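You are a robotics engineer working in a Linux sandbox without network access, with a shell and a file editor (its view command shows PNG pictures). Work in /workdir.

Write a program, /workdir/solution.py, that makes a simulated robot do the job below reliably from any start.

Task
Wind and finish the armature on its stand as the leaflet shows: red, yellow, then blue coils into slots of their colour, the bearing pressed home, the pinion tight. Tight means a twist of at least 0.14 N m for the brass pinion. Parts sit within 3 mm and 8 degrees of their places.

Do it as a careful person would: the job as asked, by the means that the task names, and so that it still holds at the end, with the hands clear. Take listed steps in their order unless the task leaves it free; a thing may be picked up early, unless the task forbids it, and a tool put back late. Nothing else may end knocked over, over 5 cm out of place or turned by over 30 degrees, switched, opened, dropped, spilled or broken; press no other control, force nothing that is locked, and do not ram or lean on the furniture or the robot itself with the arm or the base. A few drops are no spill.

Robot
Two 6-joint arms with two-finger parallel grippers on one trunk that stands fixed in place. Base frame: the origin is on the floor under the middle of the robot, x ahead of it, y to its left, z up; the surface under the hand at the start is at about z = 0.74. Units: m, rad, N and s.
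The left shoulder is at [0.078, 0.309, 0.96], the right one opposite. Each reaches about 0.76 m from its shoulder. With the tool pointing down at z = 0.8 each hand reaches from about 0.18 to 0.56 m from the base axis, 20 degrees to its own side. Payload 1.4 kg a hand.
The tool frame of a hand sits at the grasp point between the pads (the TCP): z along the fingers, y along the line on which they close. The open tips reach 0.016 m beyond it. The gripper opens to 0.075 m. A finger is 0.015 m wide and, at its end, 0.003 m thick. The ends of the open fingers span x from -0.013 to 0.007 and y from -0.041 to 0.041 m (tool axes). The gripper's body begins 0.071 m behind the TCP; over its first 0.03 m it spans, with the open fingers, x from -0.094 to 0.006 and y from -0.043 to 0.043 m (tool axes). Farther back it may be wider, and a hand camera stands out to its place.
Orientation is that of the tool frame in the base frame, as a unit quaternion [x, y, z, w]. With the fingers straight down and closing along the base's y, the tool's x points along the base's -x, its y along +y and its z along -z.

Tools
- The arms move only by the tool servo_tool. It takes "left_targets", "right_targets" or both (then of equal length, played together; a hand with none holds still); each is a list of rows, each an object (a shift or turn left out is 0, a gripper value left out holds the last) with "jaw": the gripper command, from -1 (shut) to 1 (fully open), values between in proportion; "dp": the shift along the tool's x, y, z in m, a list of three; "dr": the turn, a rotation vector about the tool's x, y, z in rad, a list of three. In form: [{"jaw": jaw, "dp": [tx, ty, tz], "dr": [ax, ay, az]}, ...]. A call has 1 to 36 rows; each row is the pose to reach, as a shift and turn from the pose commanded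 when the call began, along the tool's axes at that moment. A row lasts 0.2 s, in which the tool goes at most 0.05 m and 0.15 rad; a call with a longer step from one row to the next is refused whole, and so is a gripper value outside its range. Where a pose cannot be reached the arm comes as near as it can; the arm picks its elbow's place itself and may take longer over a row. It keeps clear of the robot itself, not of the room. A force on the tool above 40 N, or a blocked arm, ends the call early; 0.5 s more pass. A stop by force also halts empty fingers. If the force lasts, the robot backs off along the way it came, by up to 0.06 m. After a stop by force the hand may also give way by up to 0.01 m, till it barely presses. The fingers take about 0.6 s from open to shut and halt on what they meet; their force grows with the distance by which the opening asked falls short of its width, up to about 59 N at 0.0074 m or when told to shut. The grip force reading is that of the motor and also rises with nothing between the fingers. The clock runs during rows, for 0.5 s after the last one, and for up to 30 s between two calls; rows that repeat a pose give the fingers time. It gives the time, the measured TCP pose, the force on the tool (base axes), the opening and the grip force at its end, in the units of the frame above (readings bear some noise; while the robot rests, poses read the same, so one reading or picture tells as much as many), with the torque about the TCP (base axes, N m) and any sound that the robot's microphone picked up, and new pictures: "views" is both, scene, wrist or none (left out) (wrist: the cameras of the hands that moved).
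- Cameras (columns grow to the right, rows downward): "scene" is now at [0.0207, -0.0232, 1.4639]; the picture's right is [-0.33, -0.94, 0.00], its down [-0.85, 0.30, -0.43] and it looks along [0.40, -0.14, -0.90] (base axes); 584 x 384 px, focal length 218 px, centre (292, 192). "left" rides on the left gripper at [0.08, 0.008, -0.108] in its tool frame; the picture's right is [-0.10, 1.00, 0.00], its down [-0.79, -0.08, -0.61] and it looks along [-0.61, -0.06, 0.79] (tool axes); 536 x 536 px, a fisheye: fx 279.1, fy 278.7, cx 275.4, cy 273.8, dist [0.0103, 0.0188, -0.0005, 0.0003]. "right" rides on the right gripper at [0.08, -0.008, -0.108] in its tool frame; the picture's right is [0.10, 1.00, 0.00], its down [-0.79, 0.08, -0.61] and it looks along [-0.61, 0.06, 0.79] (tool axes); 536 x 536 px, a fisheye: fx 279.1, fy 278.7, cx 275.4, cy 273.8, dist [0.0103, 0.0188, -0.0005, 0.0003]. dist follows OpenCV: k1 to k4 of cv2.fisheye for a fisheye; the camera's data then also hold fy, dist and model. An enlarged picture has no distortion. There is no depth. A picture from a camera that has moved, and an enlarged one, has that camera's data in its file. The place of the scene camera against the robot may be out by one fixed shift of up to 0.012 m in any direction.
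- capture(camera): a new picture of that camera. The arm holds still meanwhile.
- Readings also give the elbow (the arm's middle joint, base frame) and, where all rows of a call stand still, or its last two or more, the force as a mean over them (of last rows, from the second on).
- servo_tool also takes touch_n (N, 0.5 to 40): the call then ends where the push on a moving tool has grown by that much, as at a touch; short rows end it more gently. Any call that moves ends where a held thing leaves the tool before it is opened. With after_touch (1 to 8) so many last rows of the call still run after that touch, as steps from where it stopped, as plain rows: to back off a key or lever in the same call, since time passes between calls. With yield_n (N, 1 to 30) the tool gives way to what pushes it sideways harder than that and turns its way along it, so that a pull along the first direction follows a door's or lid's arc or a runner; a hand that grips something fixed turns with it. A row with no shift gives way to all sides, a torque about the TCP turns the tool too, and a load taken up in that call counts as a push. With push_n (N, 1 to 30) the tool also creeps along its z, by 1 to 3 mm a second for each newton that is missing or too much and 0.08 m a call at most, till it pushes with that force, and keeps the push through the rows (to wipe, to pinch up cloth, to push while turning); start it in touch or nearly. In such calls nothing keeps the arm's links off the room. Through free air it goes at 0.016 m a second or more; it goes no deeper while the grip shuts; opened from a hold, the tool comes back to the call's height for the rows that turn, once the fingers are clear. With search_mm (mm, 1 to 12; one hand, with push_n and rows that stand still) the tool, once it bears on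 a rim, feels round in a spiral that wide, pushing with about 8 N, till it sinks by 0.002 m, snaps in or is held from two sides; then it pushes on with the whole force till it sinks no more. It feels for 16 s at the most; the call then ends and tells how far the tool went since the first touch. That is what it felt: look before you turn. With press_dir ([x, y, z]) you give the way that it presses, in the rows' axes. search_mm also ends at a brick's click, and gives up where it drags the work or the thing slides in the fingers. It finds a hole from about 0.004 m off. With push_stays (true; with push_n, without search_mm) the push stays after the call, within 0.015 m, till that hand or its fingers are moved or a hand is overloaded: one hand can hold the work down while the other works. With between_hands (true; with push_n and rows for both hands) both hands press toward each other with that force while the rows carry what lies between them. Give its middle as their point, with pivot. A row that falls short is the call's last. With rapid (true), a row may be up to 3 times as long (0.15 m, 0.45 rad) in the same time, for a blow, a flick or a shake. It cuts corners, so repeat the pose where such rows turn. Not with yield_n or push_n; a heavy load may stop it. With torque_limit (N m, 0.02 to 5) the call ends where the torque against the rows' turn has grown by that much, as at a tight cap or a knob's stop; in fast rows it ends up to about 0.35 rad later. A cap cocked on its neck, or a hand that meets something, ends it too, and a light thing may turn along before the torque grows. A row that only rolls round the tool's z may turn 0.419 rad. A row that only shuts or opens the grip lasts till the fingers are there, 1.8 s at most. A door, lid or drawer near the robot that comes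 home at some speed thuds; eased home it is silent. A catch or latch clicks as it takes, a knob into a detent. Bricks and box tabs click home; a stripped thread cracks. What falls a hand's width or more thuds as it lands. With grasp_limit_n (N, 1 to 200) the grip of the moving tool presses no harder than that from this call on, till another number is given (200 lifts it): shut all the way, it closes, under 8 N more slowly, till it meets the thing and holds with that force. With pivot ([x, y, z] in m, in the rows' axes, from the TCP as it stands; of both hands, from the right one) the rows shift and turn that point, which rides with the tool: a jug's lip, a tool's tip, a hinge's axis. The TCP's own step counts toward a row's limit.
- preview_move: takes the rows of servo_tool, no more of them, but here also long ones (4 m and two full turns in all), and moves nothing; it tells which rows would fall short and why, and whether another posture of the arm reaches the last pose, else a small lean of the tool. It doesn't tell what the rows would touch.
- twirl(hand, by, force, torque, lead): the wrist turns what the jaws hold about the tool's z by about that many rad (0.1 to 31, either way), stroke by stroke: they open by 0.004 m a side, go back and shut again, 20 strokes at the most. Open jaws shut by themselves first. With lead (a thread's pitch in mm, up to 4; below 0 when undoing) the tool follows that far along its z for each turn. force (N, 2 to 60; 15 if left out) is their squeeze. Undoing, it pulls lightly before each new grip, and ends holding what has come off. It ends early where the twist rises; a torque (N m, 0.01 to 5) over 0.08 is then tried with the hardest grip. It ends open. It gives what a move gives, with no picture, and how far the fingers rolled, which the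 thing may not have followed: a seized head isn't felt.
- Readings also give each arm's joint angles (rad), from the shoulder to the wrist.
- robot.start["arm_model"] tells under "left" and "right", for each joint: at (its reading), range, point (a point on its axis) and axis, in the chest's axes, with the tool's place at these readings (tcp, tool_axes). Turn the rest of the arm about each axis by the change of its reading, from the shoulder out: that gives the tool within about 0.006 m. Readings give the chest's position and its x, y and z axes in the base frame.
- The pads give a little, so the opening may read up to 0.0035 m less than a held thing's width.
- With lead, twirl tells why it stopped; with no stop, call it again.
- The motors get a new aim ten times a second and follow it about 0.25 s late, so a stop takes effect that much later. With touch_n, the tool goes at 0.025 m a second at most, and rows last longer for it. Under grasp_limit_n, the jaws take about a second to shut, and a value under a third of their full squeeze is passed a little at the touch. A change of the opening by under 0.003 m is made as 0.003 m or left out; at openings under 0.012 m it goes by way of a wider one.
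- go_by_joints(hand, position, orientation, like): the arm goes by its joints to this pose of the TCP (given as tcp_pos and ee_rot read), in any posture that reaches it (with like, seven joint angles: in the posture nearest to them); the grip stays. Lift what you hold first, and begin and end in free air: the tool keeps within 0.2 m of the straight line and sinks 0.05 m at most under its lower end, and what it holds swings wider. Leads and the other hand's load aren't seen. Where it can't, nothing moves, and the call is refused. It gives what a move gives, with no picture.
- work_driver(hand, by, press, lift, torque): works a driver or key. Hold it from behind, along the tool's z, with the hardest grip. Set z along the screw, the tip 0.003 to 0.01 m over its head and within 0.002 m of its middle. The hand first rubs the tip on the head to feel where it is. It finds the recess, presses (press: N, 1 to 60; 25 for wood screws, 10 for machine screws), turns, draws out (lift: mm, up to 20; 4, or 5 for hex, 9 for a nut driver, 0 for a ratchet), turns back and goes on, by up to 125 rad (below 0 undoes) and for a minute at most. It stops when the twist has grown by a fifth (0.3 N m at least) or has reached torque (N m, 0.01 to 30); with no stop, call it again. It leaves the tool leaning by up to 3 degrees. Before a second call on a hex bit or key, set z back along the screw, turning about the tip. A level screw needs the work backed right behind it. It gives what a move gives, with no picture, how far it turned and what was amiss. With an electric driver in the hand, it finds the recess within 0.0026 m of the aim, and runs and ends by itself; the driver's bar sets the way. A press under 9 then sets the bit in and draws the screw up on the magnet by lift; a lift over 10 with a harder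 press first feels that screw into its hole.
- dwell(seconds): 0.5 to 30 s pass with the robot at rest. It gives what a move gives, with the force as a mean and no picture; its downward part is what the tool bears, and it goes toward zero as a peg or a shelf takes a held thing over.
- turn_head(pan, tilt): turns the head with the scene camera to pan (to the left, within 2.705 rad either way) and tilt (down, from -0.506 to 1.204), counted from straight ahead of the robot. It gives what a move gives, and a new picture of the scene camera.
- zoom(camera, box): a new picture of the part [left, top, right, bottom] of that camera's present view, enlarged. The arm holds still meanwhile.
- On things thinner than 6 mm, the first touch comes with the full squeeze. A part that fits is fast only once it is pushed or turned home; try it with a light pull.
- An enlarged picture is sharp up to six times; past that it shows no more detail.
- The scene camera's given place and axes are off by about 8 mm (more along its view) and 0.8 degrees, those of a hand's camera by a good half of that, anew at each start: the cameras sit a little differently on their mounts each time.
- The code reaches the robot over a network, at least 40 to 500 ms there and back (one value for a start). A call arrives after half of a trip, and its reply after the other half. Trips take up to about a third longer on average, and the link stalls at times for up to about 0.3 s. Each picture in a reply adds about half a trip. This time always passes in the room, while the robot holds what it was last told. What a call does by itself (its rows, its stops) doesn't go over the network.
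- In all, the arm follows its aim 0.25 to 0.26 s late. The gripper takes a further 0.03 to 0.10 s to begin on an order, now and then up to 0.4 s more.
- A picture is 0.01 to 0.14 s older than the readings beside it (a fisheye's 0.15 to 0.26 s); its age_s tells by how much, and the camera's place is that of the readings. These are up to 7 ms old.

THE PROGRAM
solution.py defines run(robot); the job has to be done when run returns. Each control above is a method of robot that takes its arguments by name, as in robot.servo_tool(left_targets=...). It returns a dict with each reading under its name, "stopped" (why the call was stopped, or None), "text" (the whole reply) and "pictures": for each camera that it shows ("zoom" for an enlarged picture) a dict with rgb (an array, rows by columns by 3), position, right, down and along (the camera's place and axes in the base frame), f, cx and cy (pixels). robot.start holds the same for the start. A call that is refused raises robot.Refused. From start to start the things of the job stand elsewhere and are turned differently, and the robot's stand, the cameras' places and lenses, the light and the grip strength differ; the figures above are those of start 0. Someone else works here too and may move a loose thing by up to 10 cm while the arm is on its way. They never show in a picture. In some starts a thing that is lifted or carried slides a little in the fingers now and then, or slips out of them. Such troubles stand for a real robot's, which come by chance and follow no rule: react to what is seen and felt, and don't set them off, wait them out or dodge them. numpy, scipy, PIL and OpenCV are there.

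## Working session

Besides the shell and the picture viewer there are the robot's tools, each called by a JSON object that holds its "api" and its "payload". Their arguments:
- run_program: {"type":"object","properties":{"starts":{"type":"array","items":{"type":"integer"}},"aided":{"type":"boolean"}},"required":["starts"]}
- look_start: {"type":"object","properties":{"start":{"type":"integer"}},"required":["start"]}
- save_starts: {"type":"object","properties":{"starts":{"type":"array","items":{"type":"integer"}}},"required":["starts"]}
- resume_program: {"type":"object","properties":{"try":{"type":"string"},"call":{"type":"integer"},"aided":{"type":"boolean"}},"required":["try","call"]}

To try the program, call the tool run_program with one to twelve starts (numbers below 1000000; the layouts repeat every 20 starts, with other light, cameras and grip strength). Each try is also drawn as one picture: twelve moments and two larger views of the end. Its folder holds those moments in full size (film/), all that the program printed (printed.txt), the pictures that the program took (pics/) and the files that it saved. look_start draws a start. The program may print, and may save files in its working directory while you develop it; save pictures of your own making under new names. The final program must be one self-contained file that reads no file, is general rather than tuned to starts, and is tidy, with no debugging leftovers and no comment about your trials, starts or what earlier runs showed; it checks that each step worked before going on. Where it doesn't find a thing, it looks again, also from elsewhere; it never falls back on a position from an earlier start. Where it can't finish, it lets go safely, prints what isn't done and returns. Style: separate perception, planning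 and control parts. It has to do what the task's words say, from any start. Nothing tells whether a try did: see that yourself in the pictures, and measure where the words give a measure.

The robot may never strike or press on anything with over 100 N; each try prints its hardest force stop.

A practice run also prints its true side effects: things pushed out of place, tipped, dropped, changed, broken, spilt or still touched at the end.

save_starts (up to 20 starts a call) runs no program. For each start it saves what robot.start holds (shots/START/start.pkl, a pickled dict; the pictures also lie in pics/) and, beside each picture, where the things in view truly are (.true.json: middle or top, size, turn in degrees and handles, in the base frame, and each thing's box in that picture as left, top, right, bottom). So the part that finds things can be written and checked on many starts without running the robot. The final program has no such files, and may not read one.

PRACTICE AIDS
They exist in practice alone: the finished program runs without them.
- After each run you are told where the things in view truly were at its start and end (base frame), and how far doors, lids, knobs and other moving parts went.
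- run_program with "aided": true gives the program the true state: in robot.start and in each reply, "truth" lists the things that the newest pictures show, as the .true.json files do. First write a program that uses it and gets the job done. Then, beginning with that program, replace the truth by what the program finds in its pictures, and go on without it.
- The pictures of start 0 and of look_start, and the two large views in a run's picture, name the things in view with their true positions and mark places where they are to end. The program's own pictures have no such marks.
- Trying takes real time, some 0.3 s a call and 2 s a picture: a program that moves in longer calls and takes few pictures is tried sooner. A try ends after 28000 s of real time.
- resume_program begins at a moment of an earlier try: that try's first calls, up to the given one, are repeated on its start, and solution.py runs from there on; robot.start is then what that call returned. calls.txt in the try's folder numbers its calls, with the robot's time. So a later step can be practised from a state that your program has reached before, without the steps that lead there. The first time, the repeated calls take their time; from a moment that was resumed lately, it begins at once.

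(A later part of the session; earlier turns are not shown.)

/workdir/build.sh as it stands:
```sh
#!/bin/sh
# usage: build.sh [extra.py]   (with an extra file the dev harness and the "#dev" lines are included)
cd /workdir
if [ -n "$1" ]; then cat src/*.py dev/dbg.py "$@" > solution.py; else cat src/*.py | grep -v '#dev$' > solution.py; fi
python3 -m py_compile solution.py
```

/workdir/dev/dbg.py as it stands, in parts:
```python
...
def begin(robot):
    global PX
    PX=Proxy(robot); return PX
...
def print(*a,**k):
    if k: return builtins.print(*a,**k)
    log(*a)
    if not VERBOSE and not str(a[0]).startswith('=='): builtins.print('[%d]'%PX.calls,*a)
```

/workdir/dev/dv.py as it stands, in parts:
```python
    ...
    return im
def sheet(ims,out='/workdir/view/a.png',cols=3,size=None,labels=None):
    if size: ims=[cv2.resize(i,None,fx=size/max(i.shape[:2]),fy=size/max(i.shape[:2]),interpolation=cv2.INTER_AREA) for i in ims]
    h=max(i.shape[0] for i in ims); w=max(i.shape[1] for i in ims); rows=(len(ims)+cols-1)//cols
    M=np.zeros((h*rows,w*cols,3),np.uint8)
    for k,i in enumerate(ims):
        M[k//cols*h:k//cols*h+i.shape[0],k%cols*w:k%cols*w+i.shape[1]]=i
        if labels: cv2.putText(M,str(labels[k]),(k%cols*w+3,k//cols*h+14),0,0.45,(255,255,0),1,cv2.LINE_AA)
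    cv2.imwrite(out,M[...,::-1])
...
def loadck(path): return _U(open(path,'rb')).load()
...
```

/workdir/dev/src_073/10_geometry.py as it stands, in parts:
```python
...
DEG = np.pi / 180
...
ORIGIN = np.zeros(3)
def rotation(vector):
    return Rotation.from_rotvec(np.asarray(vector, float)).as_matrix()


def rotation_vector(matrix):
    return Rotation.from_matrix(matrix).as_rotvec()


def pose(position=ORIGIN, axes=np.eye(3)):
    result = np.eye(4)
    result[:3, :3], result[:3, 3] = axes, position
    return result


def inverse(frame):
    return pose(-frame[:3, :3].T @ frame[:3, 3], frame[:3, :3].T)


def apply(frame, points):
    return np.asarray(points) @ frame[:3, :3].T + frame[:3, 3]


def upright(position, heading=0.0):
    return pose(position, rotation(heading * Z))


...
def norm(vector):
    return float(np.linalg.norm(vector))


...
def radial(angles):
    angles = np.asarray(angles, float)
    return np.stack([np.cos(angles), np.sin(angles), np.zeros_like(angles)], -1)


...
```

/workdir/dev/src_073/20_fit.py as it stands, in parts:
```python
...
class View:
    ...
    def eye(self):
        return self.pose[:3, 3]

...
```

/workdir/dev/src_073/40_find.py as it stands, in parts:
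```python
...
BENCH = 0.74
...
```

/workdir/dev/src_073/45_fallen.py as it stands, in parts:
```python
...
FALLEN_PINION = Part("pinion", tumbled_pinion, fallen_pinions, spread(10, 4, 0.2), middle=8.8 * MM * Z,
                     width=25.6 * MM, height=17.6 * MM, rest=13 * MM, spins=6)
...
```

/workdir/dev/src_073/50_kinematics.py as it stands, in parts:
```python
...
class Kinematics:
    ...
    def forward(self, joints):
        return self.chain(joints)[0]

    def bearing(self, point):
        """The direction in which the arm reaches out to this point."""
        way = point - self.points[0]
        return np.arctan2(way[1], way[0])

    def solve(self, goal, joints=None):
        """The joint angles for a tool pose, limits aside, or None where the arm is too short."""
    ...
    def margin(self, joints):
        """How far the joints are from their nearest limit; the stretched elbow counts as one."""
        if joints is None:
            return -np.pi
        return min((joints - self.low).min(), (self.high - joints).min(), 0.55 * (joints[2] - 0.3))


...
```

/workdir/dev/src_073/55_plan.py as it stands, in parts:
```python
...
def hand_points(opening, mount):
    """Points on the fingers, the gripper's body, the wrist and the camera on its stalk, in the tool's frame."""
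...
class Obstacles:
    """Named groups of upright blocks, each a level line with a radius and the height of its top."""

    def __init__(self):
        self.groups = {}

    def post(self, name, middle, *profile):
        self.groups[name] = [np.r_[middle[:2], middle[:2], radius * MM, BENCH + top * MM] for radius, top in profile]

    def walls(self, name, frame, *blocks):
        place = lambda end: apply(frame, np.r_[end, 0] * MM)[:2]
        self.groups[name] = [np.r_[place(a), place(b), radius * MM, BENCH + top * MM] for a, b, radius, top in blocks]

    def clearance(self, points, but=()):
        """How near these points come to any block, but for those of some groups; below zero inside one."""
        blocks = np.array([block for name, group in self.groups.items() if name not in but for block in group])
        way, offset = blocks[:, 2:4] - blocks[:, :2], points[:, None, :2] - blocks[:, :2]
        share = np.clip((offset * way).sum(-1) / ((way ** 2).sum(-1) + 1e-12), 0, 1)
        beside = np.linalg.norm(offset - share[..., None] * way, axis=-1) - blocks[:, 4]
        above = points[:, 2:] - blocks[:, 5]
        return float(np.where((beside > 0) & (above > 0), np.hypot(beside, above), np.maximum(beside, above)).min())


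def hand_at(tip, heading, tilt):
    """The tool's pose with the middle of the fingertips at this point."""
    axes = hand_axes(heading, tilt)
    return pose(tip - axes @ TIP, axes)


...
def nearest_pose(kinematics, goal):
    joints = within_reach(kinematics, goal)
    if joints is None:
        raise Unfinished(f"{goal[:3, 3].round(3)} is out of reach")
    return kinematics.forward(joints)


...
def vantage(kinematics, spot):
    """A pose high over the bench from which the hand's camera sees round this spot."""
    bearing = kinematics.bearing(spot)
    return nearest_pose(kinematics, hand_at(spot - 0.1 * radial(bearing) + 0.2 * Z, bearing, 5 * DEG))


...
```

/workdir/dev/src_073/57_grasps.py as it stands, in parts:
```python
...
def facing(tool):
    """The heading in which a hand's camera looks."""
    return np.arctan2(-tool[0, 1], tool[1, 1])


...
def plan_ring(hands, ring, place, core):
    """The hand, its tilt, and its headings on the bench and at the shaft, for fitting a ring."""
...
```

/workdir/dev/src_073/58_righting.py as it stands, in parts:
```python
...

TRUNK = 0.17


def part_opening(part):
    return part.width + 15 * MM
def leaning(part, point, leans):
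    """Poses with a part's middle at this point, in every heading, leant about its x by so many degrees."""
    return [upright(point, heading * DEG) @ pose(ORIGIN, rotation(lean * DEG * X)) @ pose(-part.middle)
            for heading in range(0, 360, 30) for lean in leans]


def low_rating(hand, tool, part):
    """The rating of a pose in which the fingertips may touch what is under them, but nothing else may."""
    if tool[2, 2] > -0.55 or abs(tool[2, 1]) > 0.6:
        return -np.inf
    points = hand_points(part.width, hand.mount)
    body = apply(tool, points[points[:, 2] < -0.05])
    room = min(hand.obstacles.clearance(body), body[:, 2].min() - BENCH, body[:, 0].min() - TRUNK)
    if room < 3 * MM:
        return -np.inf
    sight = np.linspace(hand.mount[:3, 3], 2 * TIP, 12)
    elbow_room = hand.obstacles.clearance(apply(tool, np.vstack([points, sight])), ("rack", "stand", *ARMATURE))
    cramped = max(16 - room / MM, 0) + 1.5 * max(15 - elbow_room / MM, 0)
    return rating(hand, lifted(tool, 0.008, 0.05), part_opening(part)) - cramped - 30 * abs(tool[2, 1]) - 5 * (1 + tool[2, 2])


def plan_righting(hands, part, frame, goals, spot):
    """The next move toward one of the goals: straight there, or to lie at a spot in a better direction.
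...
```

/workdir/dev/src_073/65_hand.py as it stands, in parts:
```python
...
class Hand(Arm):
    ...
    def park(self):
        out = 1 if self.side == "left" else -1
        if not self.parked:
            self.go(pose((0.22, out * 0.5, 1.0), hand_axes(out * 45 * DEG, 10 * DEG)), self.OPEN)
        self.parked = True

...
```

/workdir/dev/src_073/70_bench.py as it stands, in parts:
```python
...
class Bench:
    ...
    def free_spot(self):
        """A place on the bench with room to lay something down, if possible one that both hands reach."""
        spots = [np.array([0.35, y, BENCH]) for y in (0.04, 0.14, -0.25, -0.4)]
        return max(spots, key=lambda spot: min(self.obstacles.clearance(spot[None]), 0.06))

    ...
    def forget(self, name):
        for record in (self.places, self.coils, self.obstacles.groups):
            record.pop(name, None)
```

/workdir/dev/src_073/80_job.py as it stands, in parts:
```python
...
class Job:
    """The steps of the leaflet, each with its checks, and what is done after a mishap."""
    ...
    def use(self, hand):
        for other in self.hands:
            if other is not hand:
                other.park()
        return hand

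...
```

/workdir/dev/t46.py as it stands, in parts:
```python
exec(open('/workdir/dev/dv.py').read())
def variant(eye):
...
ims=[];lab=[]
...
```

{"api": "run_program", "payload": {"starts": [205,211]}}

```text
start 205: the program ran to its end; ended at 1075 s after 555 calls; force stops 0; side effects: none; picture: runs/074_start205/film.png
truly, at the start (base frame, m): unwound core middle [0.53, -0.26, 0.828], turned -70.0 degrees; red sleeved coil middle [0.495, 0.038, 0.768], turned 0.0 degrees; red sleeved coil middle [0.495, 0.08, 0.768], turned 0.0 degrees; yellow sleeved coil middle [0.495, 0.122, 0.772], turned 0.0 degrees; yellow sleeved coil middle [0.495, 0.164, 0.772], turned 0.0 degrees; blue sleeved coil middle [0.495, 0.206, 0.776], turned 0.0 degrees; blue sleeved coil middle [0.495, 0.248, 0.776], turned 0.0 degrees; binding band middle [0.515, -0.349, 0.746], turned -82.0 degrees; shaft collar middle [0.564, -0.095, 0.744], turned -79.0 degrees; cooling fan middle [0.346, -0.284, 0.745], turned -125.0 degrees; ball bearing middle [0.494, -0.441, 0.744], turned -101.0 degrees; brass pinion middle [0.637, -0.397, 0.749], turned -63.0 degrees
truly, at the end (base frame, m): unwound core middle [0.455, -0.1, 0.832], turned -92.0 degrees; red sleeved coil middle [0.447, -0.099, 0.834], turned 88.0 degrees; red sleeved coil middle [0.463, -0.101, 0.834], turned -92.0 degrees; yellow sleeved coil middle [0.459, -0.093, 0.838], turned -33.0 degrees; yellow sleeved coil middle [0.45, -0.107, 0.838], turned 148.0 degrees; binding band middle [0.455, -0.099, 0.852], turned -51.0 degrees; shaft collar middle [0.455, -0.1, 0.879], turned -94.0 degrees; cooling fan middle [0.455, -0.1, 0.887], turned -105.0 degrees; ball bearing middle [0.455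, -0.1, 0.897], turned -57.0 degrees; brass pinion middle [0.455, -0.1, 0.91], turned -30.0 degrees
[416]    [416] heard snap

start 211: the program ran to its end; ended at 1167 s after 650 calls; force stops 0; side effects: none; picture: runs/074_start211/film.png
truly, at the start (base frame, m): unwound core middle [0.53, -0.26, 0.828], turned -70.0 degrees; red sleeved coil middle [0.495, 0.038, 0.768], turned 0.0 degrees; red sleeved coil middle [0.495, 0.08, 0.768], turned 0.0 degrees; yellow sleeved coil middle [0.495, 0.122, 0.772], turned 0.0 degrees; yellow sleeved coil middle [0.495, 0.164, 0.772], turned 0.0 degrees; blue sleeved coil middle [0.495, 0.206, 0.776], turned 0.0 degrees; blue sleeved coil middle [0.495, 0.248, 0.776], turned 0.0 degrees; binding band middle [0.574, -0.359, 0.746], turned -66.0 degrees; shaft collar middle [0.449, -0.243, 0.744], turned -119.0 degrees; cooling fan middle [0.381, -0.338, 0.745], turned -123.0 degrees; ball bearing middle [0.368, -0.421, 0.744], turned -119.0 degrees; brass pinion middle [0.549, -0.46, 0.749], turned -84.0 degrees; leaflet middle [0.73, -0.024, 0.873], turned -97.0 degrees
truly, at the end (base frame, m): unwound core middle [0.455, -0.1, 0.833], turned -92.0 degrees; red sleeved coil middle [0.446, -0.1, 0.834], turned 88.0 degrees; red sleeved coil middle [0.463, -0.101, 0.834], turned -92.0 degrees; yellow sleeved coil middle [0.459, -0.093, 0.838], turned -33.0 degrees; yellow sleeved coil middle [0.451, -0.108, 0.838], turned 148.0 degrees; binding band middle [0.455, -0.1, 0.852], turned -34.0 degrees; shaft collar middle [0.455, -0.1, 0.879], turned -103.0 degrees; cooling fan middle [0.455, -0.101, 0.887], turned -93.0 degrees; ball bearing middle [0.455, -0.1, 0.897], turned -72.0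 degrees; brass pinion middle [0.455, -0.1, 0.91], turned -31.0 degrees
[466]    [466] heard snap
[482]    [482] STOPPED stopped in row 9 (right hand): the held thing left the tool; the commanded pose is now the measured one
[482] went amiss: stopped in row 9 (right hand): the held thing left the tool; the commanded pose is now the measured one
```

```bash
cd /workdir && grep -v twist runs/074_start211/log.txt | sed -n '/--- pinion/,$p' | head -24; awk '/^\[48[012]\]/{p=1} /^\[483\]/{p=0} p' runs/074_start211/replies.txt | grep -v "left_\|chest\|head\|elbow" | cut -c1-220; grep -h "held thing left" runs/*/printed.txt | grep -v STOPPED | cut -c1-60 | sort | uniq -c; grep -l "held thing left" runs/*/printed.txt
```

```text
[474] --- pinion right 20 -19 27
[476]   ring at [ 540.3 -443.1  738.9] 0.4
[478]   ring at [ 540.3 -443.1  739. ] 0.4
[480]   at ring [1.1 0.2 0.5] [-0.1 -0.3  0.1] dq [ 2.5 -9.4 -3.1 -4.6  6.7  5. ] F [ 4.5 -2.7 -0.6] w 43.4
[482]    [482] STOPPED stopped in row 9 (right hand): the held thing left the tool; the commanded pose is now the measured one
[482] went amiss: stopped in row 9 (right hand): the held thing left the tool; the commanded pose is now the measured one
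[488]   found pinion [ 539.4 -440.1  740. ] 0.82 0.88
[491]   on shaft 0.19 [-0.3 -0.8 51.2] core [-0.7 -0.3 -0.3] [ 0.1  0.2 -0.1]
[493]   on shaft 0.12 [-1.5 -0.1 54.3] core [-0.7 -0.3 -0.4] [ 0.1  0.2 -0.1]
[496]   fallen? 0.69 [ 541.7 -444.7  746.6] [ 0.01 -0.01  1.  ] [ 1.   -0.   -0.01]
[496] --- pinion right 20 -19 27
[498]   ring at [ 540.7 -445.6  739.1] 0.4
[500]   ring at [ 540.1 -446.3  739.1] 0.4
[501]   at ring [-0.2 -0.9 -0.3] [-0.   0.2 -0.1] dq [ 1.2 -3.8 -7.7  1.6  7.8  4.5] F [-2.1  0.9 -1. ] w 43.7
[504]   in hand 0.81 [ 0.1 -0.1  0.1] [-0.2  0.2 -0.3]
[508]   in hand 0.88 [-0. -0.  0.] [ 0.  0. -0.]
[511]   in hand 0.89 [-0. -0.  0.] [-0.  0. -0.]
[511]   on core [-0.3 -0.7 70.4] tip 0.2 gap 3.8 miss [ 0.7  0.9 -0. ] lean [ 0.27 -0.07]
[521]   in hand 0.90 [ 0.  0. -0.] [ 0.   0.1 -0.1]
[521]   on core [ 0.8 -0.7 71. ] tip 0.5 gap 4.4 miss [-0.4  0.9  0. ] lean [ 0.31 -0.06]
[531]   in hand 0.89 [-0.  0. -0.] [ 0.   0.  -0.1]
[531]   on core [ 0.8 -0.4 71.4] tip 0.5 gap 4.8 miss [-0.4  0.6  0. ] lean [ 0.32 -0.01]
[541]   in hand 0.90 [-0. -0.  0.] [ 0.   0.1 -0.1]
[541]   on core [ 0.4 -0.4 71.7] tip 0.4 gap 5.1 miss [ 0.   0.6 -0. ] lean [ 0.36 -0.03]
[480] servo_tool {'right_targets': 4}
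clock: 802.4
right_tcp_pos: [0.5463, -0.4643, 0.7675]
right_ee_rot: [0.171, 0.966, -0.01, 0.195]
right_force: [4.5, -2.7, -0.6]
right_torque: [0.05, 0.09, 0.08]
right_width: 0.0434
right_finger_force: 0.1
right_joint angles: [-0.342, 0.948, 0.0, 1.302, 0.503, 1.525, 0.016]
right joints allow a turn about the tool's z of: [2.094, -2.094]
[481] servo_tool {'right_targets': 3, 'grasp_limit_n': 35}
clock: 804.4
right_tcp_pos: [0.5462, -0.4642, 0.7674]
right_ee_rot: [0.171, 0.966, -0.01, 0.194]
right_force: [1.3, -0.7, 0.2]
right_mean force: [3.13, -1.5, -0.18]
right_torque: [-0.01, 0.03, 0.06]
right_width: 0.024
right_finger_force: 35.7
right_joint angles: [-0.342, 0.948, 0.0, 1.302, 0.501, 1.525, 0.016]
right joints allow a turn about the tool's z of: [2.094, -2.094]
[482] servo_tool {'right_targets': 9}
clock: 806.6
right_tcp_pos: [0.5479, -0.4647, 0.8001]
right_ee_rot: [0.17, 0.965, -0.01, 0.197]
right_force: [1.1, -1.4, -0.8]
right_torque: [-0.02, -0.07, 0.07]
right_width: 0.0158
right_finger_force: 0.1
right_joint angles: [-0.34, 0.895, 0.0, 1.265, 0.585, 1.525, 0.017]
right joints allow a turn about the tool's z of: [2.094, -2.094]
stopped in row 9 (right hand): the held thing left the tool; the commanded pose is now the measured one
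      1 [331] trying again: stopped in row 10 (right hand): the held
      1 [35] trying again: stopped in row 12 (right hand): the held 
      1 [442] trying again: stopped in row 7 (right hand): the held 
      1 [482] went amiss: stopped in row 9 (right hand): the held th
      1 [487] stopped in row 9 (right hand): the held thing left the
      1 [531] trying again: stopped in row 8 (right hand): the held 
      1 trying again: stopped in row 9 (right hand): the held thing 
      1 went amiss: stopped in row 10 (right hand): the held thing l
      1 went amiss: stopped in row 7 (right hand): the held thing le
runs/059_start74/printed.txt
runs/060_start50/printed.txt
runs/062_start50/printed.txt
runs/064_start7/printed.txt
runs/065_start96/printed.txt
runs/067_start4020/printed.txt
runs/073_start200/printed.txt
runs/073_start205/printed.txt
runs/074_start211/printed.txt
```

```bash
cd /workdir && cat > solution.py <<'E'
def run(robot):
    print(robot.start["text"])
    print(robot.start["arm_model"]["right"]["range"] if "arm_model" in robot.start else list(robot.start))
E
```

```text
(no output)
```

{"api": "resume_program", "payload": {"try": "073_start211", "call": 381}}

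```text
start 211: the program ran to its end; ended at 661 s after 0 calls; force stops 0; side effects: none; picture: runs/075_start211/film.png
truly, at the start (base frame, m): unwound core middle [0.53, -0.26, 0.828], turned -70.0 degrees; red sleeved coil middle [0.495, 0.038, 0.768], turned 0.0 degrees; red sleeved coil middle [0.495, 0.08, 0.768], turned 0.0 degrees; yellow sleeved coil middle [0.495, 0.122, 0.772], turned 0.0 degrees; yellow sleeved coil middle [0.495, 0.164, 0.772], turned 0.0 degrees; blue sleeved coil middle [0.495, 0.206, 0.776], turned 0.0 degrees; blue sleeved coil middle [0.495, 0.248, 0.776], turned 0.0 degrees; binding band middle [0.574, -0.359, 0.746], turned -66.0 degrees; shaft collar middle [0.449, -0.243, 0.744], turned -119.0 degrees; cooling fan middle [0.381, -0.338, 0.745], turned -123.0 degrees; ball bearing middle [0.368, -0.421, 0.744], turned -119.0 degrees; brass pinion middle [0.549, -0.46, 0.749], turned -84.0 degrees; leaflet middle [0.73, -0.024, 0.873], turned -97.0 degrees
truly, at the end (base frame, m): unwound core middle [0.455, -0.1, 0.832], turned -90.0 degrees; red sleeved coil middle [0.446, -0.099, 0.834], turned 91.0 degrees; red sleeved coil middle [0.463, -0.1, 0.834], turned -90.0 degrees; yellow sleeved coil middle [0.459, -0.093, 0.838], turned -30.0 degrees; yellow sleeved coil middle [0.451, -0.107, 0.838], turned 151.0 degrees; binding band middle [0.455, -0.099, 0.852], turned -31.0 degrees; shaft collar middle [0.455, -0.1, 0.879], turned -100.0 degrees; cooling fan middle [0.455, -0.1, 0.887], turned -92.0 degrees; ball bearing middle [0.284, -0.475, 0.744], turned -99.0 degrees; brass pinion middle [0.549, -0.46, 0.749], turned -84.0 degrees
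clock: 661.4
left_tcp_pos: [0.2281, 0.4912, 1.0029]
left_ee_rot: [-0.403, 0.907, 0.042, 0.111]
left_force: [0.7, 0.6, 0.4]
left_torque: [-0.01, 0.0, -0.02]
left_width: 0.0749
left_finger_force: 0.1
left_joint angles: [-0.857, -0.113, 0.0, 1.827, 1.192, 1.553, -0.019]
left_elbow: [0.0541, 0.2919, 1.222]
right_tcp_pos: [0.2807, -0.4748, 0.7943]
right_ee_rot: [0.342, 0.919, -0.041, 0.191]
right_force: [1.0, -0.1, 3.3]
right_torque: [0.04, 0.12, -0.08]
right_width: 0.0389
right_finger_force: 0.1
right_joint angles: [-0.702, 0.159, 0.0, 2.491, 0.101, 1.52, 0.021]
right_elbow: [0.107, -0.3398, 1.2209]
right hand out of reach, approached as far as the arm can: row 4 (row 4: the arm would meet the robot's body; short by 0.007 m and 0.0 rad)
right joints allow a turn about the tool's z of: [2.094, 0.0]
chest position: [0.0001, -0.0, 0.9601]
chest axes: [[1.0, 0.0, 0.0], [0.0, 1.0, 0.0], [0.0, 0.0, 1.0]]
head pan, tilt: [-0.201, 0.799]
[[-2.58309, 3.01942], [-1.53589, 2.05949], [0.0, 0.0], [0.03491, 3.05433], [-1.53589, 1.53589], [0.03491, 3.10669], [-2.05949, 2.05949]]
```

```bash
cd /workdir && cat > dev/e46.py <<'E'
import re
def run(robot):
    job=Job(begin(robot)); out=[]
    for h in job.hands: h.park()
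    h=job.right; rng=np.random.default_rng(0); k=h.as_read; n=0
    back=inverse(k.forward(h.aim))
    while n<260:
        a=rng.uniform(-100,75)*DEG; tilt=rng.uniform(-50,50)*DEG; turn=rng.uniform(-100,100)*DEG; z=rng.choice([0.745,0.745,0.79,0.85])
        tools=[hand_at(np.r_[k.points[0][:2],z]+r*radial(a),a+turn,tilt) for r in np.arange(0.42,0.10,-0.015)]
        tools=list(takewhile(lambda t:k.margin(k.solve(t))>2*DEG,tools))
        if len(tools)<8: continue
        rows=[{'dp':(back@t)[:3,3].tolist(),'dr':rotation_vector((back@t)[:3,:3]).tolist(),'jaw':0.2} for t in tools]
        try: r=robot.preview_move(right_targets=rows)
        except robot.Refused as e: print('refused',e); continue
        if n<4: print(r['text'][:900])
        n+=1; out.append((tools,r['text']))
    pickle.dump((out,h.mount,k.points,k.axes),open('body.pkl','wb'))
E
./build.sh dev/e46.py
```

```text
(no output)
```

{"api": "run_program", "payload": {"starts": [11]}}

```text
start 11: the program ran to its end; ended at 118 s after 262 calls; force stops 0; side effects: none; picture: runs/076_start11/film.png
truly, at the start (base frame, m): unwound core middle [0.53, -0.26, 0.828], turned -70.0 degrees; red sleeved coil middle [0.495, 0.038, 0.768], turned 0.0 degrees; red sleeved coil middle [0.495, 0.08, 0.768], turned 0.0 degrees; yellow sleeved coil middle [0.495, 0.122, 0.772], turned 0.0 degrees; yellow sleeved coil middle [0.495, 0.164, 0.772], turned 0.0 degrees; blue sleeved coil middle [0.495, 0.206, 0.776], turned 0.0 degrees; blue sleeved coil middle [0.495, 0.248, 0.776], turned 0.0 degrees; binding band middle [0.574, -0.359, 0.746], turned -66.0 degrees; shaft collar middle [0.449, -0.243, 0.744], turned -119.0 degrees; cooling fan middle [0.381, -0.338, 0.745], turned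 -123.0 degrees; ball bearing middle [0.368, -0.421, 0.744], turned -119.0 degrees; brass pinion middle [0.549, -0.46, 0.749], turned -84.0 degrees
truly, at the end (base frame, m): unwound core middle [0.53, -0.26, 0.828], turned -70.0 degrees; red sleeved coil middle [0.495, 0.038, 0.768], turned 0.0 degrees; red sleeved coil middle [0.495, 0.08, 0.768], turned 0.0 degrees; yellow sleeved coil middle [0.495, 0.122, 0.772], turned 0.0 degrees; yellow sleeved coil middle [0.495, 0.164, 0.772], turned 0.0 degrees; blue sleeved coil middle [0.495, 0.206, 0.776], turned 0.0 degrees; blue sleeved coil middle [0.495, 0.248, 0.776], turned 0.0 degrees; binding band middle [0.574, -0.359, 0.746], turned -66.0 degrees; shaft collar middle [0.449, -0.243, 0.744], turned -119.0 degrees; cooling fan middle [0.381, -0.338, 0.745], turned -123.0 degrees; ball bearing middle [0.368, -0.421, 0.744], turned -119.0 degrees; brass pinion middle [0.549, -0.46, 0.749], turned -84.0 degrees
[2] right hand would fall short: row 19, 20, 21, 22 (row 19: the arm would meet the robot's body; short by 0.016 m and 0.0 rad; no clear posture reaches the last pose from here)
[2] right hand would fall short: row 13 (row 13: the arm would meet the robot's body; short by 0.01 m and 0.0 rad; no clear posture reaches the last pose from here; it does with the tool turned by [-0.105, 0.209, 0.122] rad about the base axes)
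[2] right hand would fall short: row 15, 16, 17, 18, 19, 20, 21, 22 (row 15: the arm would meet the robot's body; short by 0.014 m and 0.0 rad; no clear posture reaches the last pose from here)
[2] every row is in reach
```

```bash
cd /workdir && cat > dev/t47.py <<'E'
exec(open('/workdir/dev/dv.py').read())
import re,collections
out,mount,points,axes=pickle.load(open('runs/076_start11/body.pkl','rb'))
print(points, collections.Counter(re.sub(r'[\d.]+','',t.split('(')[-1].split(';')[0]) for _,t in out))
P=hand_points(0.045,mount)
ok=[];bad=[]
for tools,t in out:
    m=re.search(r'fall short: row ([\d, ]+)',t); rows=[int(x) for x in m.group(1).split(',')] if m else []
    if rows and 'body' not in t: continue
    first=rows[0]-1 if rows else len(tools)
    ok+=tools[:first]
    if rows and first>0: bad.append((tools[first],float(re.search(r'short by ([\d.]+)',t).group(1))))
print(len(ok),len(bad))
import matplotlib; matplotlib.use('Agg'); import matplotlib.pyplot as plt
A=np.vstack([apply(t,P) for t in ok])
fig,ax=plt.subplots(2,3,figsize=(15,10))
for a,(lo,hi) in zip(ax.ravel(),((0.70,0.78),(0.78,0.82),(0.82,0.86),(0.86,0.90),(0.90,0.94),(0.94,1.1))):
    s=(A[:,2]>lo)&(A[:,2]<hi); a.plot(A[s,1],A[s,0],'g.',ms=1); a.set_title(f'{lo}-{hi}'); a.set_xlim(0.1,-0.65); a.set_ylim(-0.1,0.35); a.grid(); a.set_aspect(1)
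    for t,d in bad:
        B=apply(t,P); s=(B[:,2]>lo)&(B[:,2]<hi); a.plot(B[s,1],B[s,0],'r.',ms=1,zorder=0)
plt.tight_layout(); plt.savefig('view/a.png',dpi=85)
pickle.dump((ok,bad,P),open('dev/body_sets.pkl','wb'))
E
python3 dev/t47.py
```

```text
[[ 0.06  -0.3    0.919]
 [ 0.078 -0.291  0.96 ]
 [ 0.113 -0.273  1.221]
 [ 0.337 -0.159  1.21 ]
 [ 0.373 -0.141  1.137]
 [ 0.338 -0.158  1.101]] Counter({"row : the arm would meet the robot's body": 251, 'every row is in reach': 5, ' is at the shoulder)': 4})
3627 239Traceback (most recent call last):
  File "/workdir/dev/t47.py", line 14, in <module>
    import matplotlib; matplotlib.use('Agg'); import matplotlib.pyplot as plt
    ^^^^^^^^^^^^^^^^^
ModuleNotFoundError: No module named 'matplotlib'
```

View /workdir/view/a.png

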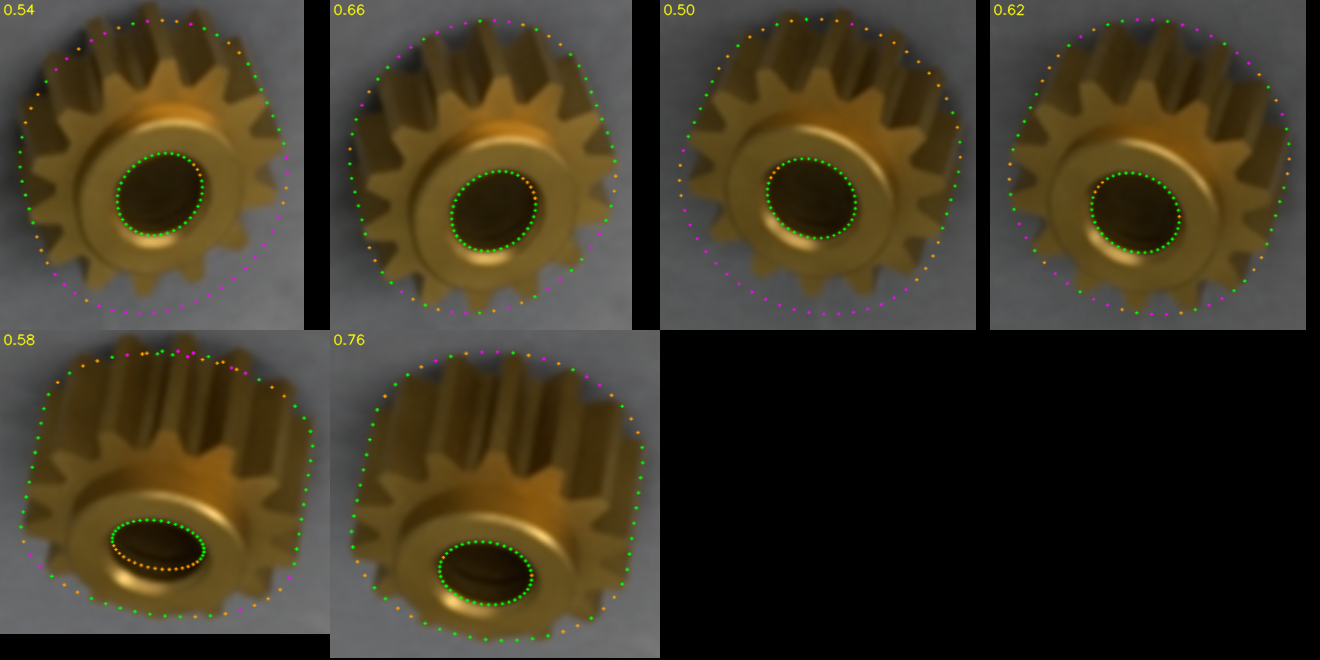

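```bash
cd /workdir && python3 - <<'E'
s=open('dev/t47.py').read()
a=s.index('import matplotlib')
s=s[:a]+'''pickle.dump((ok,bad,P),open('dev/body_sets.pkl','wb'))
A=np.vstack([apply(t,P) for t in ok]); B=np.vstack([apply(t,P) for t,d in bad]); ims=[];lab=[]
for lo,hi in ((0.70,0.78),(0.78,0.82),(0.82,0.86),(0.86,0.90),(0.90,0.94),(0.94,1.1)):
    im=np.full((360,600,3),40,np.uint8); px=lambda p:(np.clip((0.35-p[:,0])*800,0,359).astype(int),np.clip((0.1-p[:,1])*800,0,599).astype(int))
    for x in np.arange(-0.1,0.35,0.05): im[min(int((0.35-x)*800),359)]=90 if abs(x)>0.01 else 200
    for y in np.arange(-0.6,0.1,0.1): im[:,int((0.1-y)*800)]=90 if abs(y)>0.01 else 200
    im[px(B[(B[:,2]>lo)&(B[:,2]<hi)])]=(255,60,60); im[px(A[(A[:,2]>lo)&(A[:,2]<hi)])]=(60,220,60)
    ims.append(im); lab.append(f'{lo}-{hi}')
sheet(ims,cols=2,labels=lab)
'''
open('dev/t47.py','w').write(s)
E
python3 dev/t47.py
```

```text
[[ 0.06  -0.3    0.919]
 [ 0.078 -0.291  0.96 ]
 [ 0.113 -0.273  1.221]
 [ 0.337 -0.159  1.21 ]
 [ 0.373 -0.141  1.137]
 [ 0.338 -0.158  1.101]] Counter({"row : the arm would meet the robot's body": 251, 'every row is in reach': 5, ' is at the shoulder)': 4})
3627 239
```

View /workdir/view/a.png

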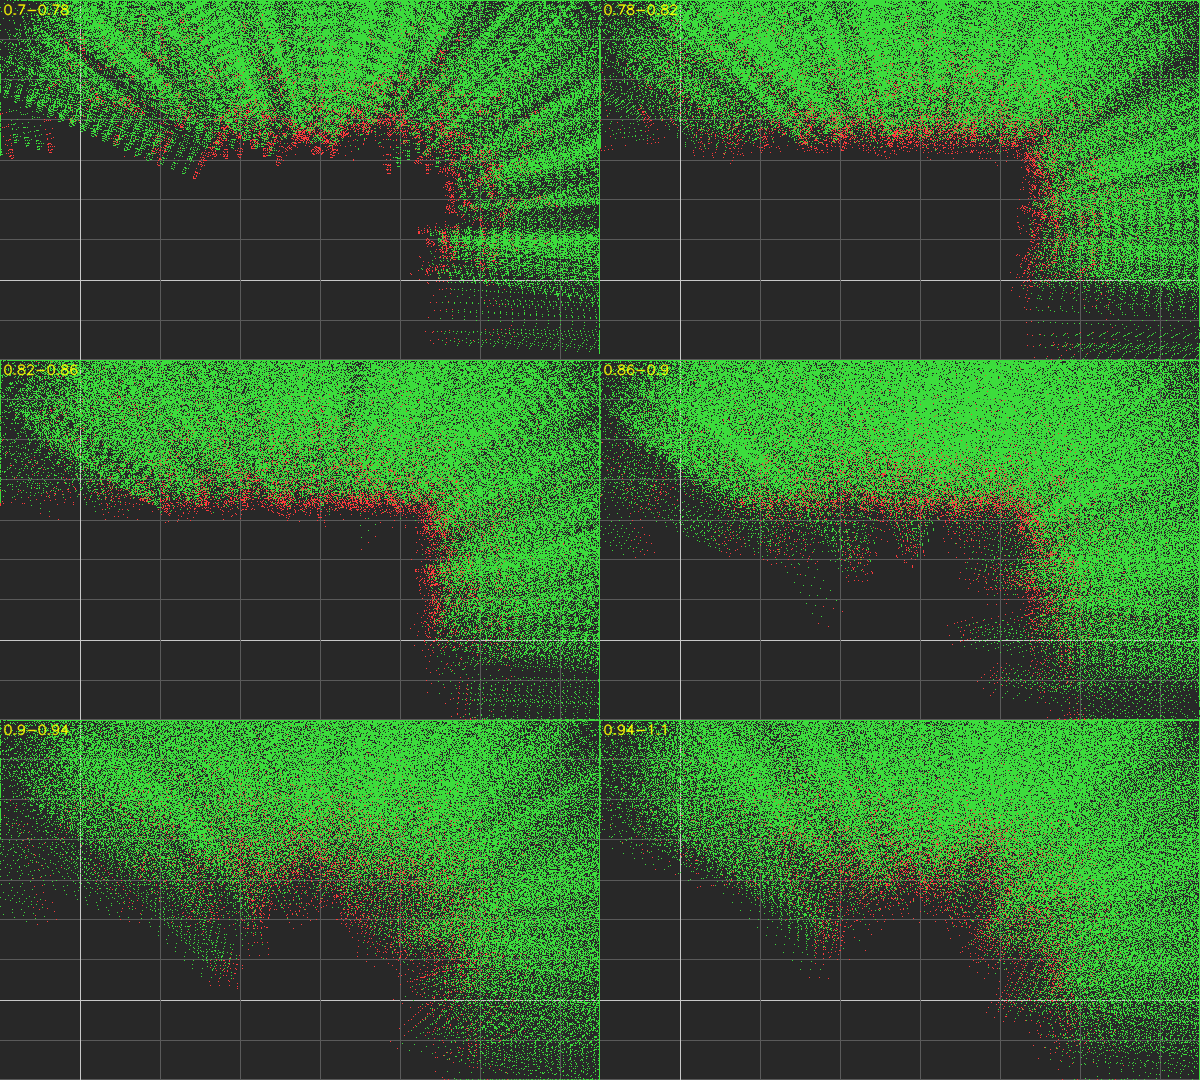

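```bash
cd /workdir && cat > dev/t48.py <<'E'
exec(open('/workdir/dev/dv.py').read())
ok,bad,P=pickle.load(open('dev/body_sets.pkl','rb'))
OK=np.array([apply(t,P) for t in ok]); BAD=np.array([apply(t,P) for t,d in bad]); D=np.array([d for t,d in bad])
def box(p,x0,y0,z0):
    d=np.stack([p[...,0]-x0,np.abs(p[...,1])-y0,p[...,2]-z0],-1)
    return (np.linalg.norm(np.maximum(d,0),axis=-1)+np.minimum(d.max(-1),0)).min(-1)
def col(p): return np.hypot(p[...,0]-0.06,np.abs(p[...,1])-0.3).min(-1)
res=[]
for x0,y0,z0 in product((0.11,0.13,0.15,0.17),(0.38,0.39,0.40,0.41,0.42,0.43,0.44,0.45),(0.82,0.83,0.84,0.85,0.86,0.87,0.88)):
    o,b=box(OK[::3],x0,y0,z0),box(BAD,x0,y0,z0); co,cb=col(OK[::3]),col(BAD)
    for r in (0.11,0.13,0.15):
        near=cb>r; 
        t=np.percentile(b[near],97)
        res.append((np.mean((o<t)|(co<r)),x0,y0,z0,r,t,b[near].max()))
for r in sorted(res)[:8]: print(np.round(r,3))
_,x0,y0,z0,r,t,_=sorted(res)[0]
b=box(BAD,x0,y0,z0); print(np.percentile(b,[0,10,50,90,95,99,100]))
for i in np.argsort(-b)[:14]: print('%.3f %.3f %.3f'%(b[i],col(BAD[i]),D[i]),bad[i][0][:3,3],bad[i][0][:3,2],'%.0f'%(facing(bad[i][0])/DEG))
E
python3 dev/t48.py
```

```text
[0.086 0.17  0.44  0.86  0.11  0.004 0.007]
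[0.089 0.17  0.44  0.87  0.11  0.001 0.005]
[0.089 0.17  0.45  0.85  0.11  0.006 0.013]
[0.089 0.17  0.44  0.85  0.11  0.007 0.013]
[0.092 0.15  0.42  0.85  0.11  0.025 0.03 ]
[0.092 0.17  0.45  0.86  0.11  0.004 0.007]
[0.093 0.17  0.44  0.84  0.11  0.012 0.017]
[0.093 0.15  0.42  0.86  0.11  0.022 0.027]
[-0.043 -0.018 -0.007  0.002  0.007  0.035  0.06 ]
0.060 0.046 0.014 [ 0.248 -0.329  0.865] [ 0.41  -0.016 -0.912] -2
0.040 0.049 0.005 [ 0.252 -0.364  0.864] [ 0.529 -0.128 -0.839] -14
0.037 0.046 0.015 [ 0.228 -0.25   0.865] [ 0.335  0.188 -0.923] 29
0.030 0.050 0.009 [ 0.211 -0.234  0.866] [ 0.078  0.016 -0.997] 12
0.014 0.049 0.011 [ 0.037 -0.473  0.865] [-0.248 -0.405 -0.88 ] -121
0.010 0.048 0.013 [ 0.17  -0.437  0.865] [ 0.312 -0.237 -0.92 ] -37
0.007 0.053 0.007 [ 0.167 -0.441  0.866] [ 0.232 -0.188 -0.955] -39
0.007 0.160 0.004 [ 0.238 -0.188  0.806] [ 0.001 -0.008 -1.   ] 100
0.007 0.277 0.012 [0.228 0.013 0.758] [-0.373  0.57  -0.732] 123
0.007 0.058 0.017 [ 0.242 -0.264  0.862] [ 0.689 -0.204 -0.696] -16
0.007 0.172 0.005 [ 0.209 -0.468  0.806] [ 0.106  0.083 -0.991] -142
0.007 0.172 0.007 [ 0.229 -0.151  0.806] [-0.2    0.208 -0.957] 134
0.007 0.043 0.018 [ 0.198 -0.212  0.866] [ 0.125  0.106 -0.987] 40
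0.007 0.080 0.008 [ 0.069 -0.482  0.761] [ 0.008  0.041 -0.999] -101
```

```bash
cd /workdir && python3 - <<'E'
s=open('src/55_plan.py').read()
old='''    def __init__(self):
        self.groups = {}
'''
new='''    def __init__(self):
        self.groups = {}
        trunk = [((60, y), (60, y), 80, 500) for y in (-300, 300)]
        for inset in (25, 80):
            corners = (-100, inset - 462), (192 - inset, inset - 462), (192 - inset, 462 - inset), (-100, 462 - inset)
            trunk += [(start, end, inset, 142) for start, end in zip(corners, corners[1:])]
        self.walls("trunk", np.eye(4), *trunk)
'''
assert old in s
s=s.replace(old,new)
s=s.replace('''"""Named groups of upright blocks, each a level line with a radius and the height of its top."""''','''"""Named groups of upright blocks, each a level line with a radius and the height of its top; first the robot's own."""''')
old='''    bearing = kinematics.bearing(spot)
    return nearest_pose(kinematics, hand_at(spot - 0.1 * radial(bearing) + 0.2 * Z, bearing, 5 * DEG))
'''
new='''    bearing, short = kinematics.bearing(spot), min(0.1, norm((spot - kinematics.points[0])[:2]) - 0.25)
    return nearest_pose(kinematics, hand_at(spot - short * radial(bearing) + 0.2 * Z, bearing, 5 * DEG))
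'''
assert old in s
s=s.replace(old,new)
open('src/55_plan.py','w').write(s)
s=open('src/58_righting.py').read()
s=s.replace('''TRUNK = 0.17


''','').replace(', body[:, 0].min() - TRUNK)',')')
open('src/58_righting.py','w').write(s)
E
cat > dev/t49.py <<'E'
exec(open('/workdir/dev/dv.py').read())
from multiprocessing import Pool
def log(*a): pass
_,job=loadck('runs/074_start205/ck_bearing.pkl'); b=job.bench
b.obstacles.groups['trunk']=Obstacles().groups['trunk']; b.forget('pinion')
xs=np.arange(0.74,0.19,-0.03); ys=np.arange(0.0,-0.63,-0.05)
def ring_at(a):
    ring,x,y=globals()[a[0]],a[1],a[2]
    if b.obstacles.clearance(np.array([[x,y,BENCH]]))<ring.radius: return '    #   '
    try: h,t,hb,hs=plan_ring(job.hands,ring,upright(np.array([x,y,BENCH])),b.places['core'])
    except Unfinished: return '    --  '
    return '%s%3d%4d'%(h.side[0],round(t/DEG),round((hb-h.kinematics.bearing(np.array([x,y,0])))/DEG))
if __name__=='__main__':
  with Pool(os.cpu_count()) as p:
    for name in sys.argv[1:]:
        r=p.map(ring_at,[(name,x,y) for x in xs for y in ys]); print(name); print('     ',' '.join('%8.2f'%y for y in ys))
        for i,x in enumerate(xs): print('%.2f '%x,' '.join(r[i*len(ys):(i+1)*len(ys)]))
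E
nproc; time python3 dev/t49.py PINION
```

```text
2
PINION
          0.00    -0.05    -0.10    -0.15    -0.20    -0.25    -0.30    -0.35    -0.40    -0.45    -0.50    -0.55    -0.60
0.74      #        #        #        #        #        #        --       --       --       --       --       --       --  
0.71      #        #        #        #        #        #        --       --       --       --       --       --       --  
0.68      #        #        #        #        #    r 40   0 r 40   0 r 40   0 r 40   0 r 40   0     --       --       --  
0.65      #        #        #    r 40   0 r 40   0 r 35   0 r 35   0 r 35   0 r 40   0 r 40   0 r 40   0 r 40   0     --  
0.62      --   r 40  15 r 35   0 r 35   0 r 30   0 r 30   0 r 30   0 r 30   0 r 30   0 r 35   0 r 35   0 r 40   0 r 40   0
0.59  l 40   0 r 35  15 r 30   0 r 30   0 r 25   0 r 25   0 r 25   0 r 25   0 r 25   0 r 25   0 r 30   0 r 35   0 r 40   0
0.56  l 35   0 r 30  15 r 25   0 r 20   0 r 20   0 r 20   0 r 20   0 r 20   0 r 20   0 r 20   0 r 25   0 r 30   0 r 35   0
0.53  l 35   0 l 35   0 r 20   0 r 20 -15 r 20  30     #    r 20 -60 r 20   0 r 20   0 r 20   0 r 20   0 r 20   0 r 30   0
0.50      #        #        #        #    r 20 -45     #    r 20  60 r 20   0 r 20   0 r 20   0 r 20   0 r 20   0 r 20   0
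0.47      #        #        #        #    r 20   0 r 20 -15 r 20   0 r 20   0 r 20   0 r 20   0 r 20   0 r 20   0 r 20   0
0.44  r 15  15     #        #        #    r 20   0 r 20   0 r 20   0 r 20   0 r 20   0 r 20   0 r 20   0 r 20   0 r 20   0
0.41  r 20   0     #        #        #    r 20 -15 r 20   0 r 20   0 r 20   0 r 20   0 r 20   0 r 20   0 r 20   0 r 20   0
0.38  r 20   0     #        #        #    r 20 -15 r 20   0 r 20   0 r 20   0 r 20   0 r 20   0 r 20   0 r 20   0 r 20   0
0.35  r 20   0 r 20   0 r 20  45 r 20   0 r 20   0 r 20   0 r 20   0 r 20   0 r 20   0 r 20   0 r 20   0 r 20   0 r 20   0
0.32  r 20   0 r 20   0 r 20   0 r 20  15 r 20  15 r 20  30 r 20 -45 r 20 -45 r 20 -30 r 20 -30 r 20 -15 r 20   0 r 20   0
0.29  r 20  15 r 20  15 r 20  15 r 20  30 r 20  30 r 20  45 r 20  60 r 20 -60 r 20 -45 r 20 -45 r 20 -30 r 20  15 r 20   0
0.26  r 20  30 r 20  30 r 20  45 r 20  45 r 20  60 r 20  75 r 20  75 r 20 -75 r 20 -60 r 20 -45 r 20 -45 r 20 -30 r 20   0
0.23      --       --       --   l 40 -90     --       --       --       --       --       --   r 20 -75 r 20  30 r 20   0
0.20      #        #        #        #        #        #        #        #        #        #    r 15 -45 r 20  30 r 20   0
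real	1m8.953s
user	2m3.301s
sys	0m0.067s
```

```bash
cd /workdir && cat > dev/t50.py <<'E'
exec(open('/workdir/dev/dv.py').read())
from multiprocessing import Pool
import time
LOG=[]
def log(*a): LOG.append(' '.join(map(str,a[2:])))
_,job=loadck('runs/074_start205/ck_bearing.pkl'); b=job.bench
print('pinion was seen at',b.places['pinion'][:3,3],'truly 0.637 -0.397; spot',b.free_spot())
b.obstacles.groups['trunk']=Obstacles().groups['trunk']; b.forget('pinion'); part=FALLEN_PINION
goals=dict(enumerate(leaning(part,b.free_spot()+part.middle,(-15,0,15))))
def at(a):
    x,y,lean,head=a; t=time.time()
    frame=upright(np.array([x,y,BENCH+(0.0127 if lean==90 else 0.0088)]),head*DEG)@pose(ORIGIN,rotation(lean*DEG*X))@pose(-part.middle)
    try: plan_righting(job.hands,part,frame,goals,b.free_spot()); r=LOG[-1]
    except Unfinished: r='--'
    return '%s %s  %.0fs'%(a,r,time.time()-t)
if __name__=='__main__':
    with Pool(2) as p:
        for r in p.imap(at,eval(sys.argv[1])): print(r,flush=True)
E
python3 dev/t50.py "[(0.617,-0.432,180,0),(0.617,-0.432,180,15),(0.617,-0.432,175,0),(0.617,-0.432,185,90),(0.63,-0.44,180,0),(0.617,-0.432,90,0),(0.617,-0.432,90,90),(0.617,-0.432,90,-90)]"; python3 - <<'E'
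import cv2,numpy as np
ims=[cv2.resize(cv2.imread('/workdir/runs/073_start205/pics/%d_zoom.png'%n),(400,400)) for n in (456,457,459,460)]
cv2.imwrite('/workdir/view/a.png',np.hstack(ims))
E
```

```text
pinion was seen at [ 0.62  -0.393  0.74 ] truly 0.637 -0.397; spot [0.35 0.04 0.74]
(0.617, -0.432, 180, 0) --  20s
(0.617, -0.432, 180, 15) right grasp 144 end 46 None -28.9  20s
(0.617, -0.432, 175, 0) right grasp -124 end 40 None -106.8  20s
(0.617, -0.432, 185, 90) right grasp -120 end 53 None -81.2  20s
(0.63, -0.44, 180, 0) --  20s
(0.617, -0.432, 90, 0) right grasp 92 end 50 None -22.8  20s
(0.617, -0.432, 90, 90) right grasp 124 end 46 None -8.8  18s
(0.617, -0.432, 90, -90) right grasp -40 end 8 8 -6.4  16s
```

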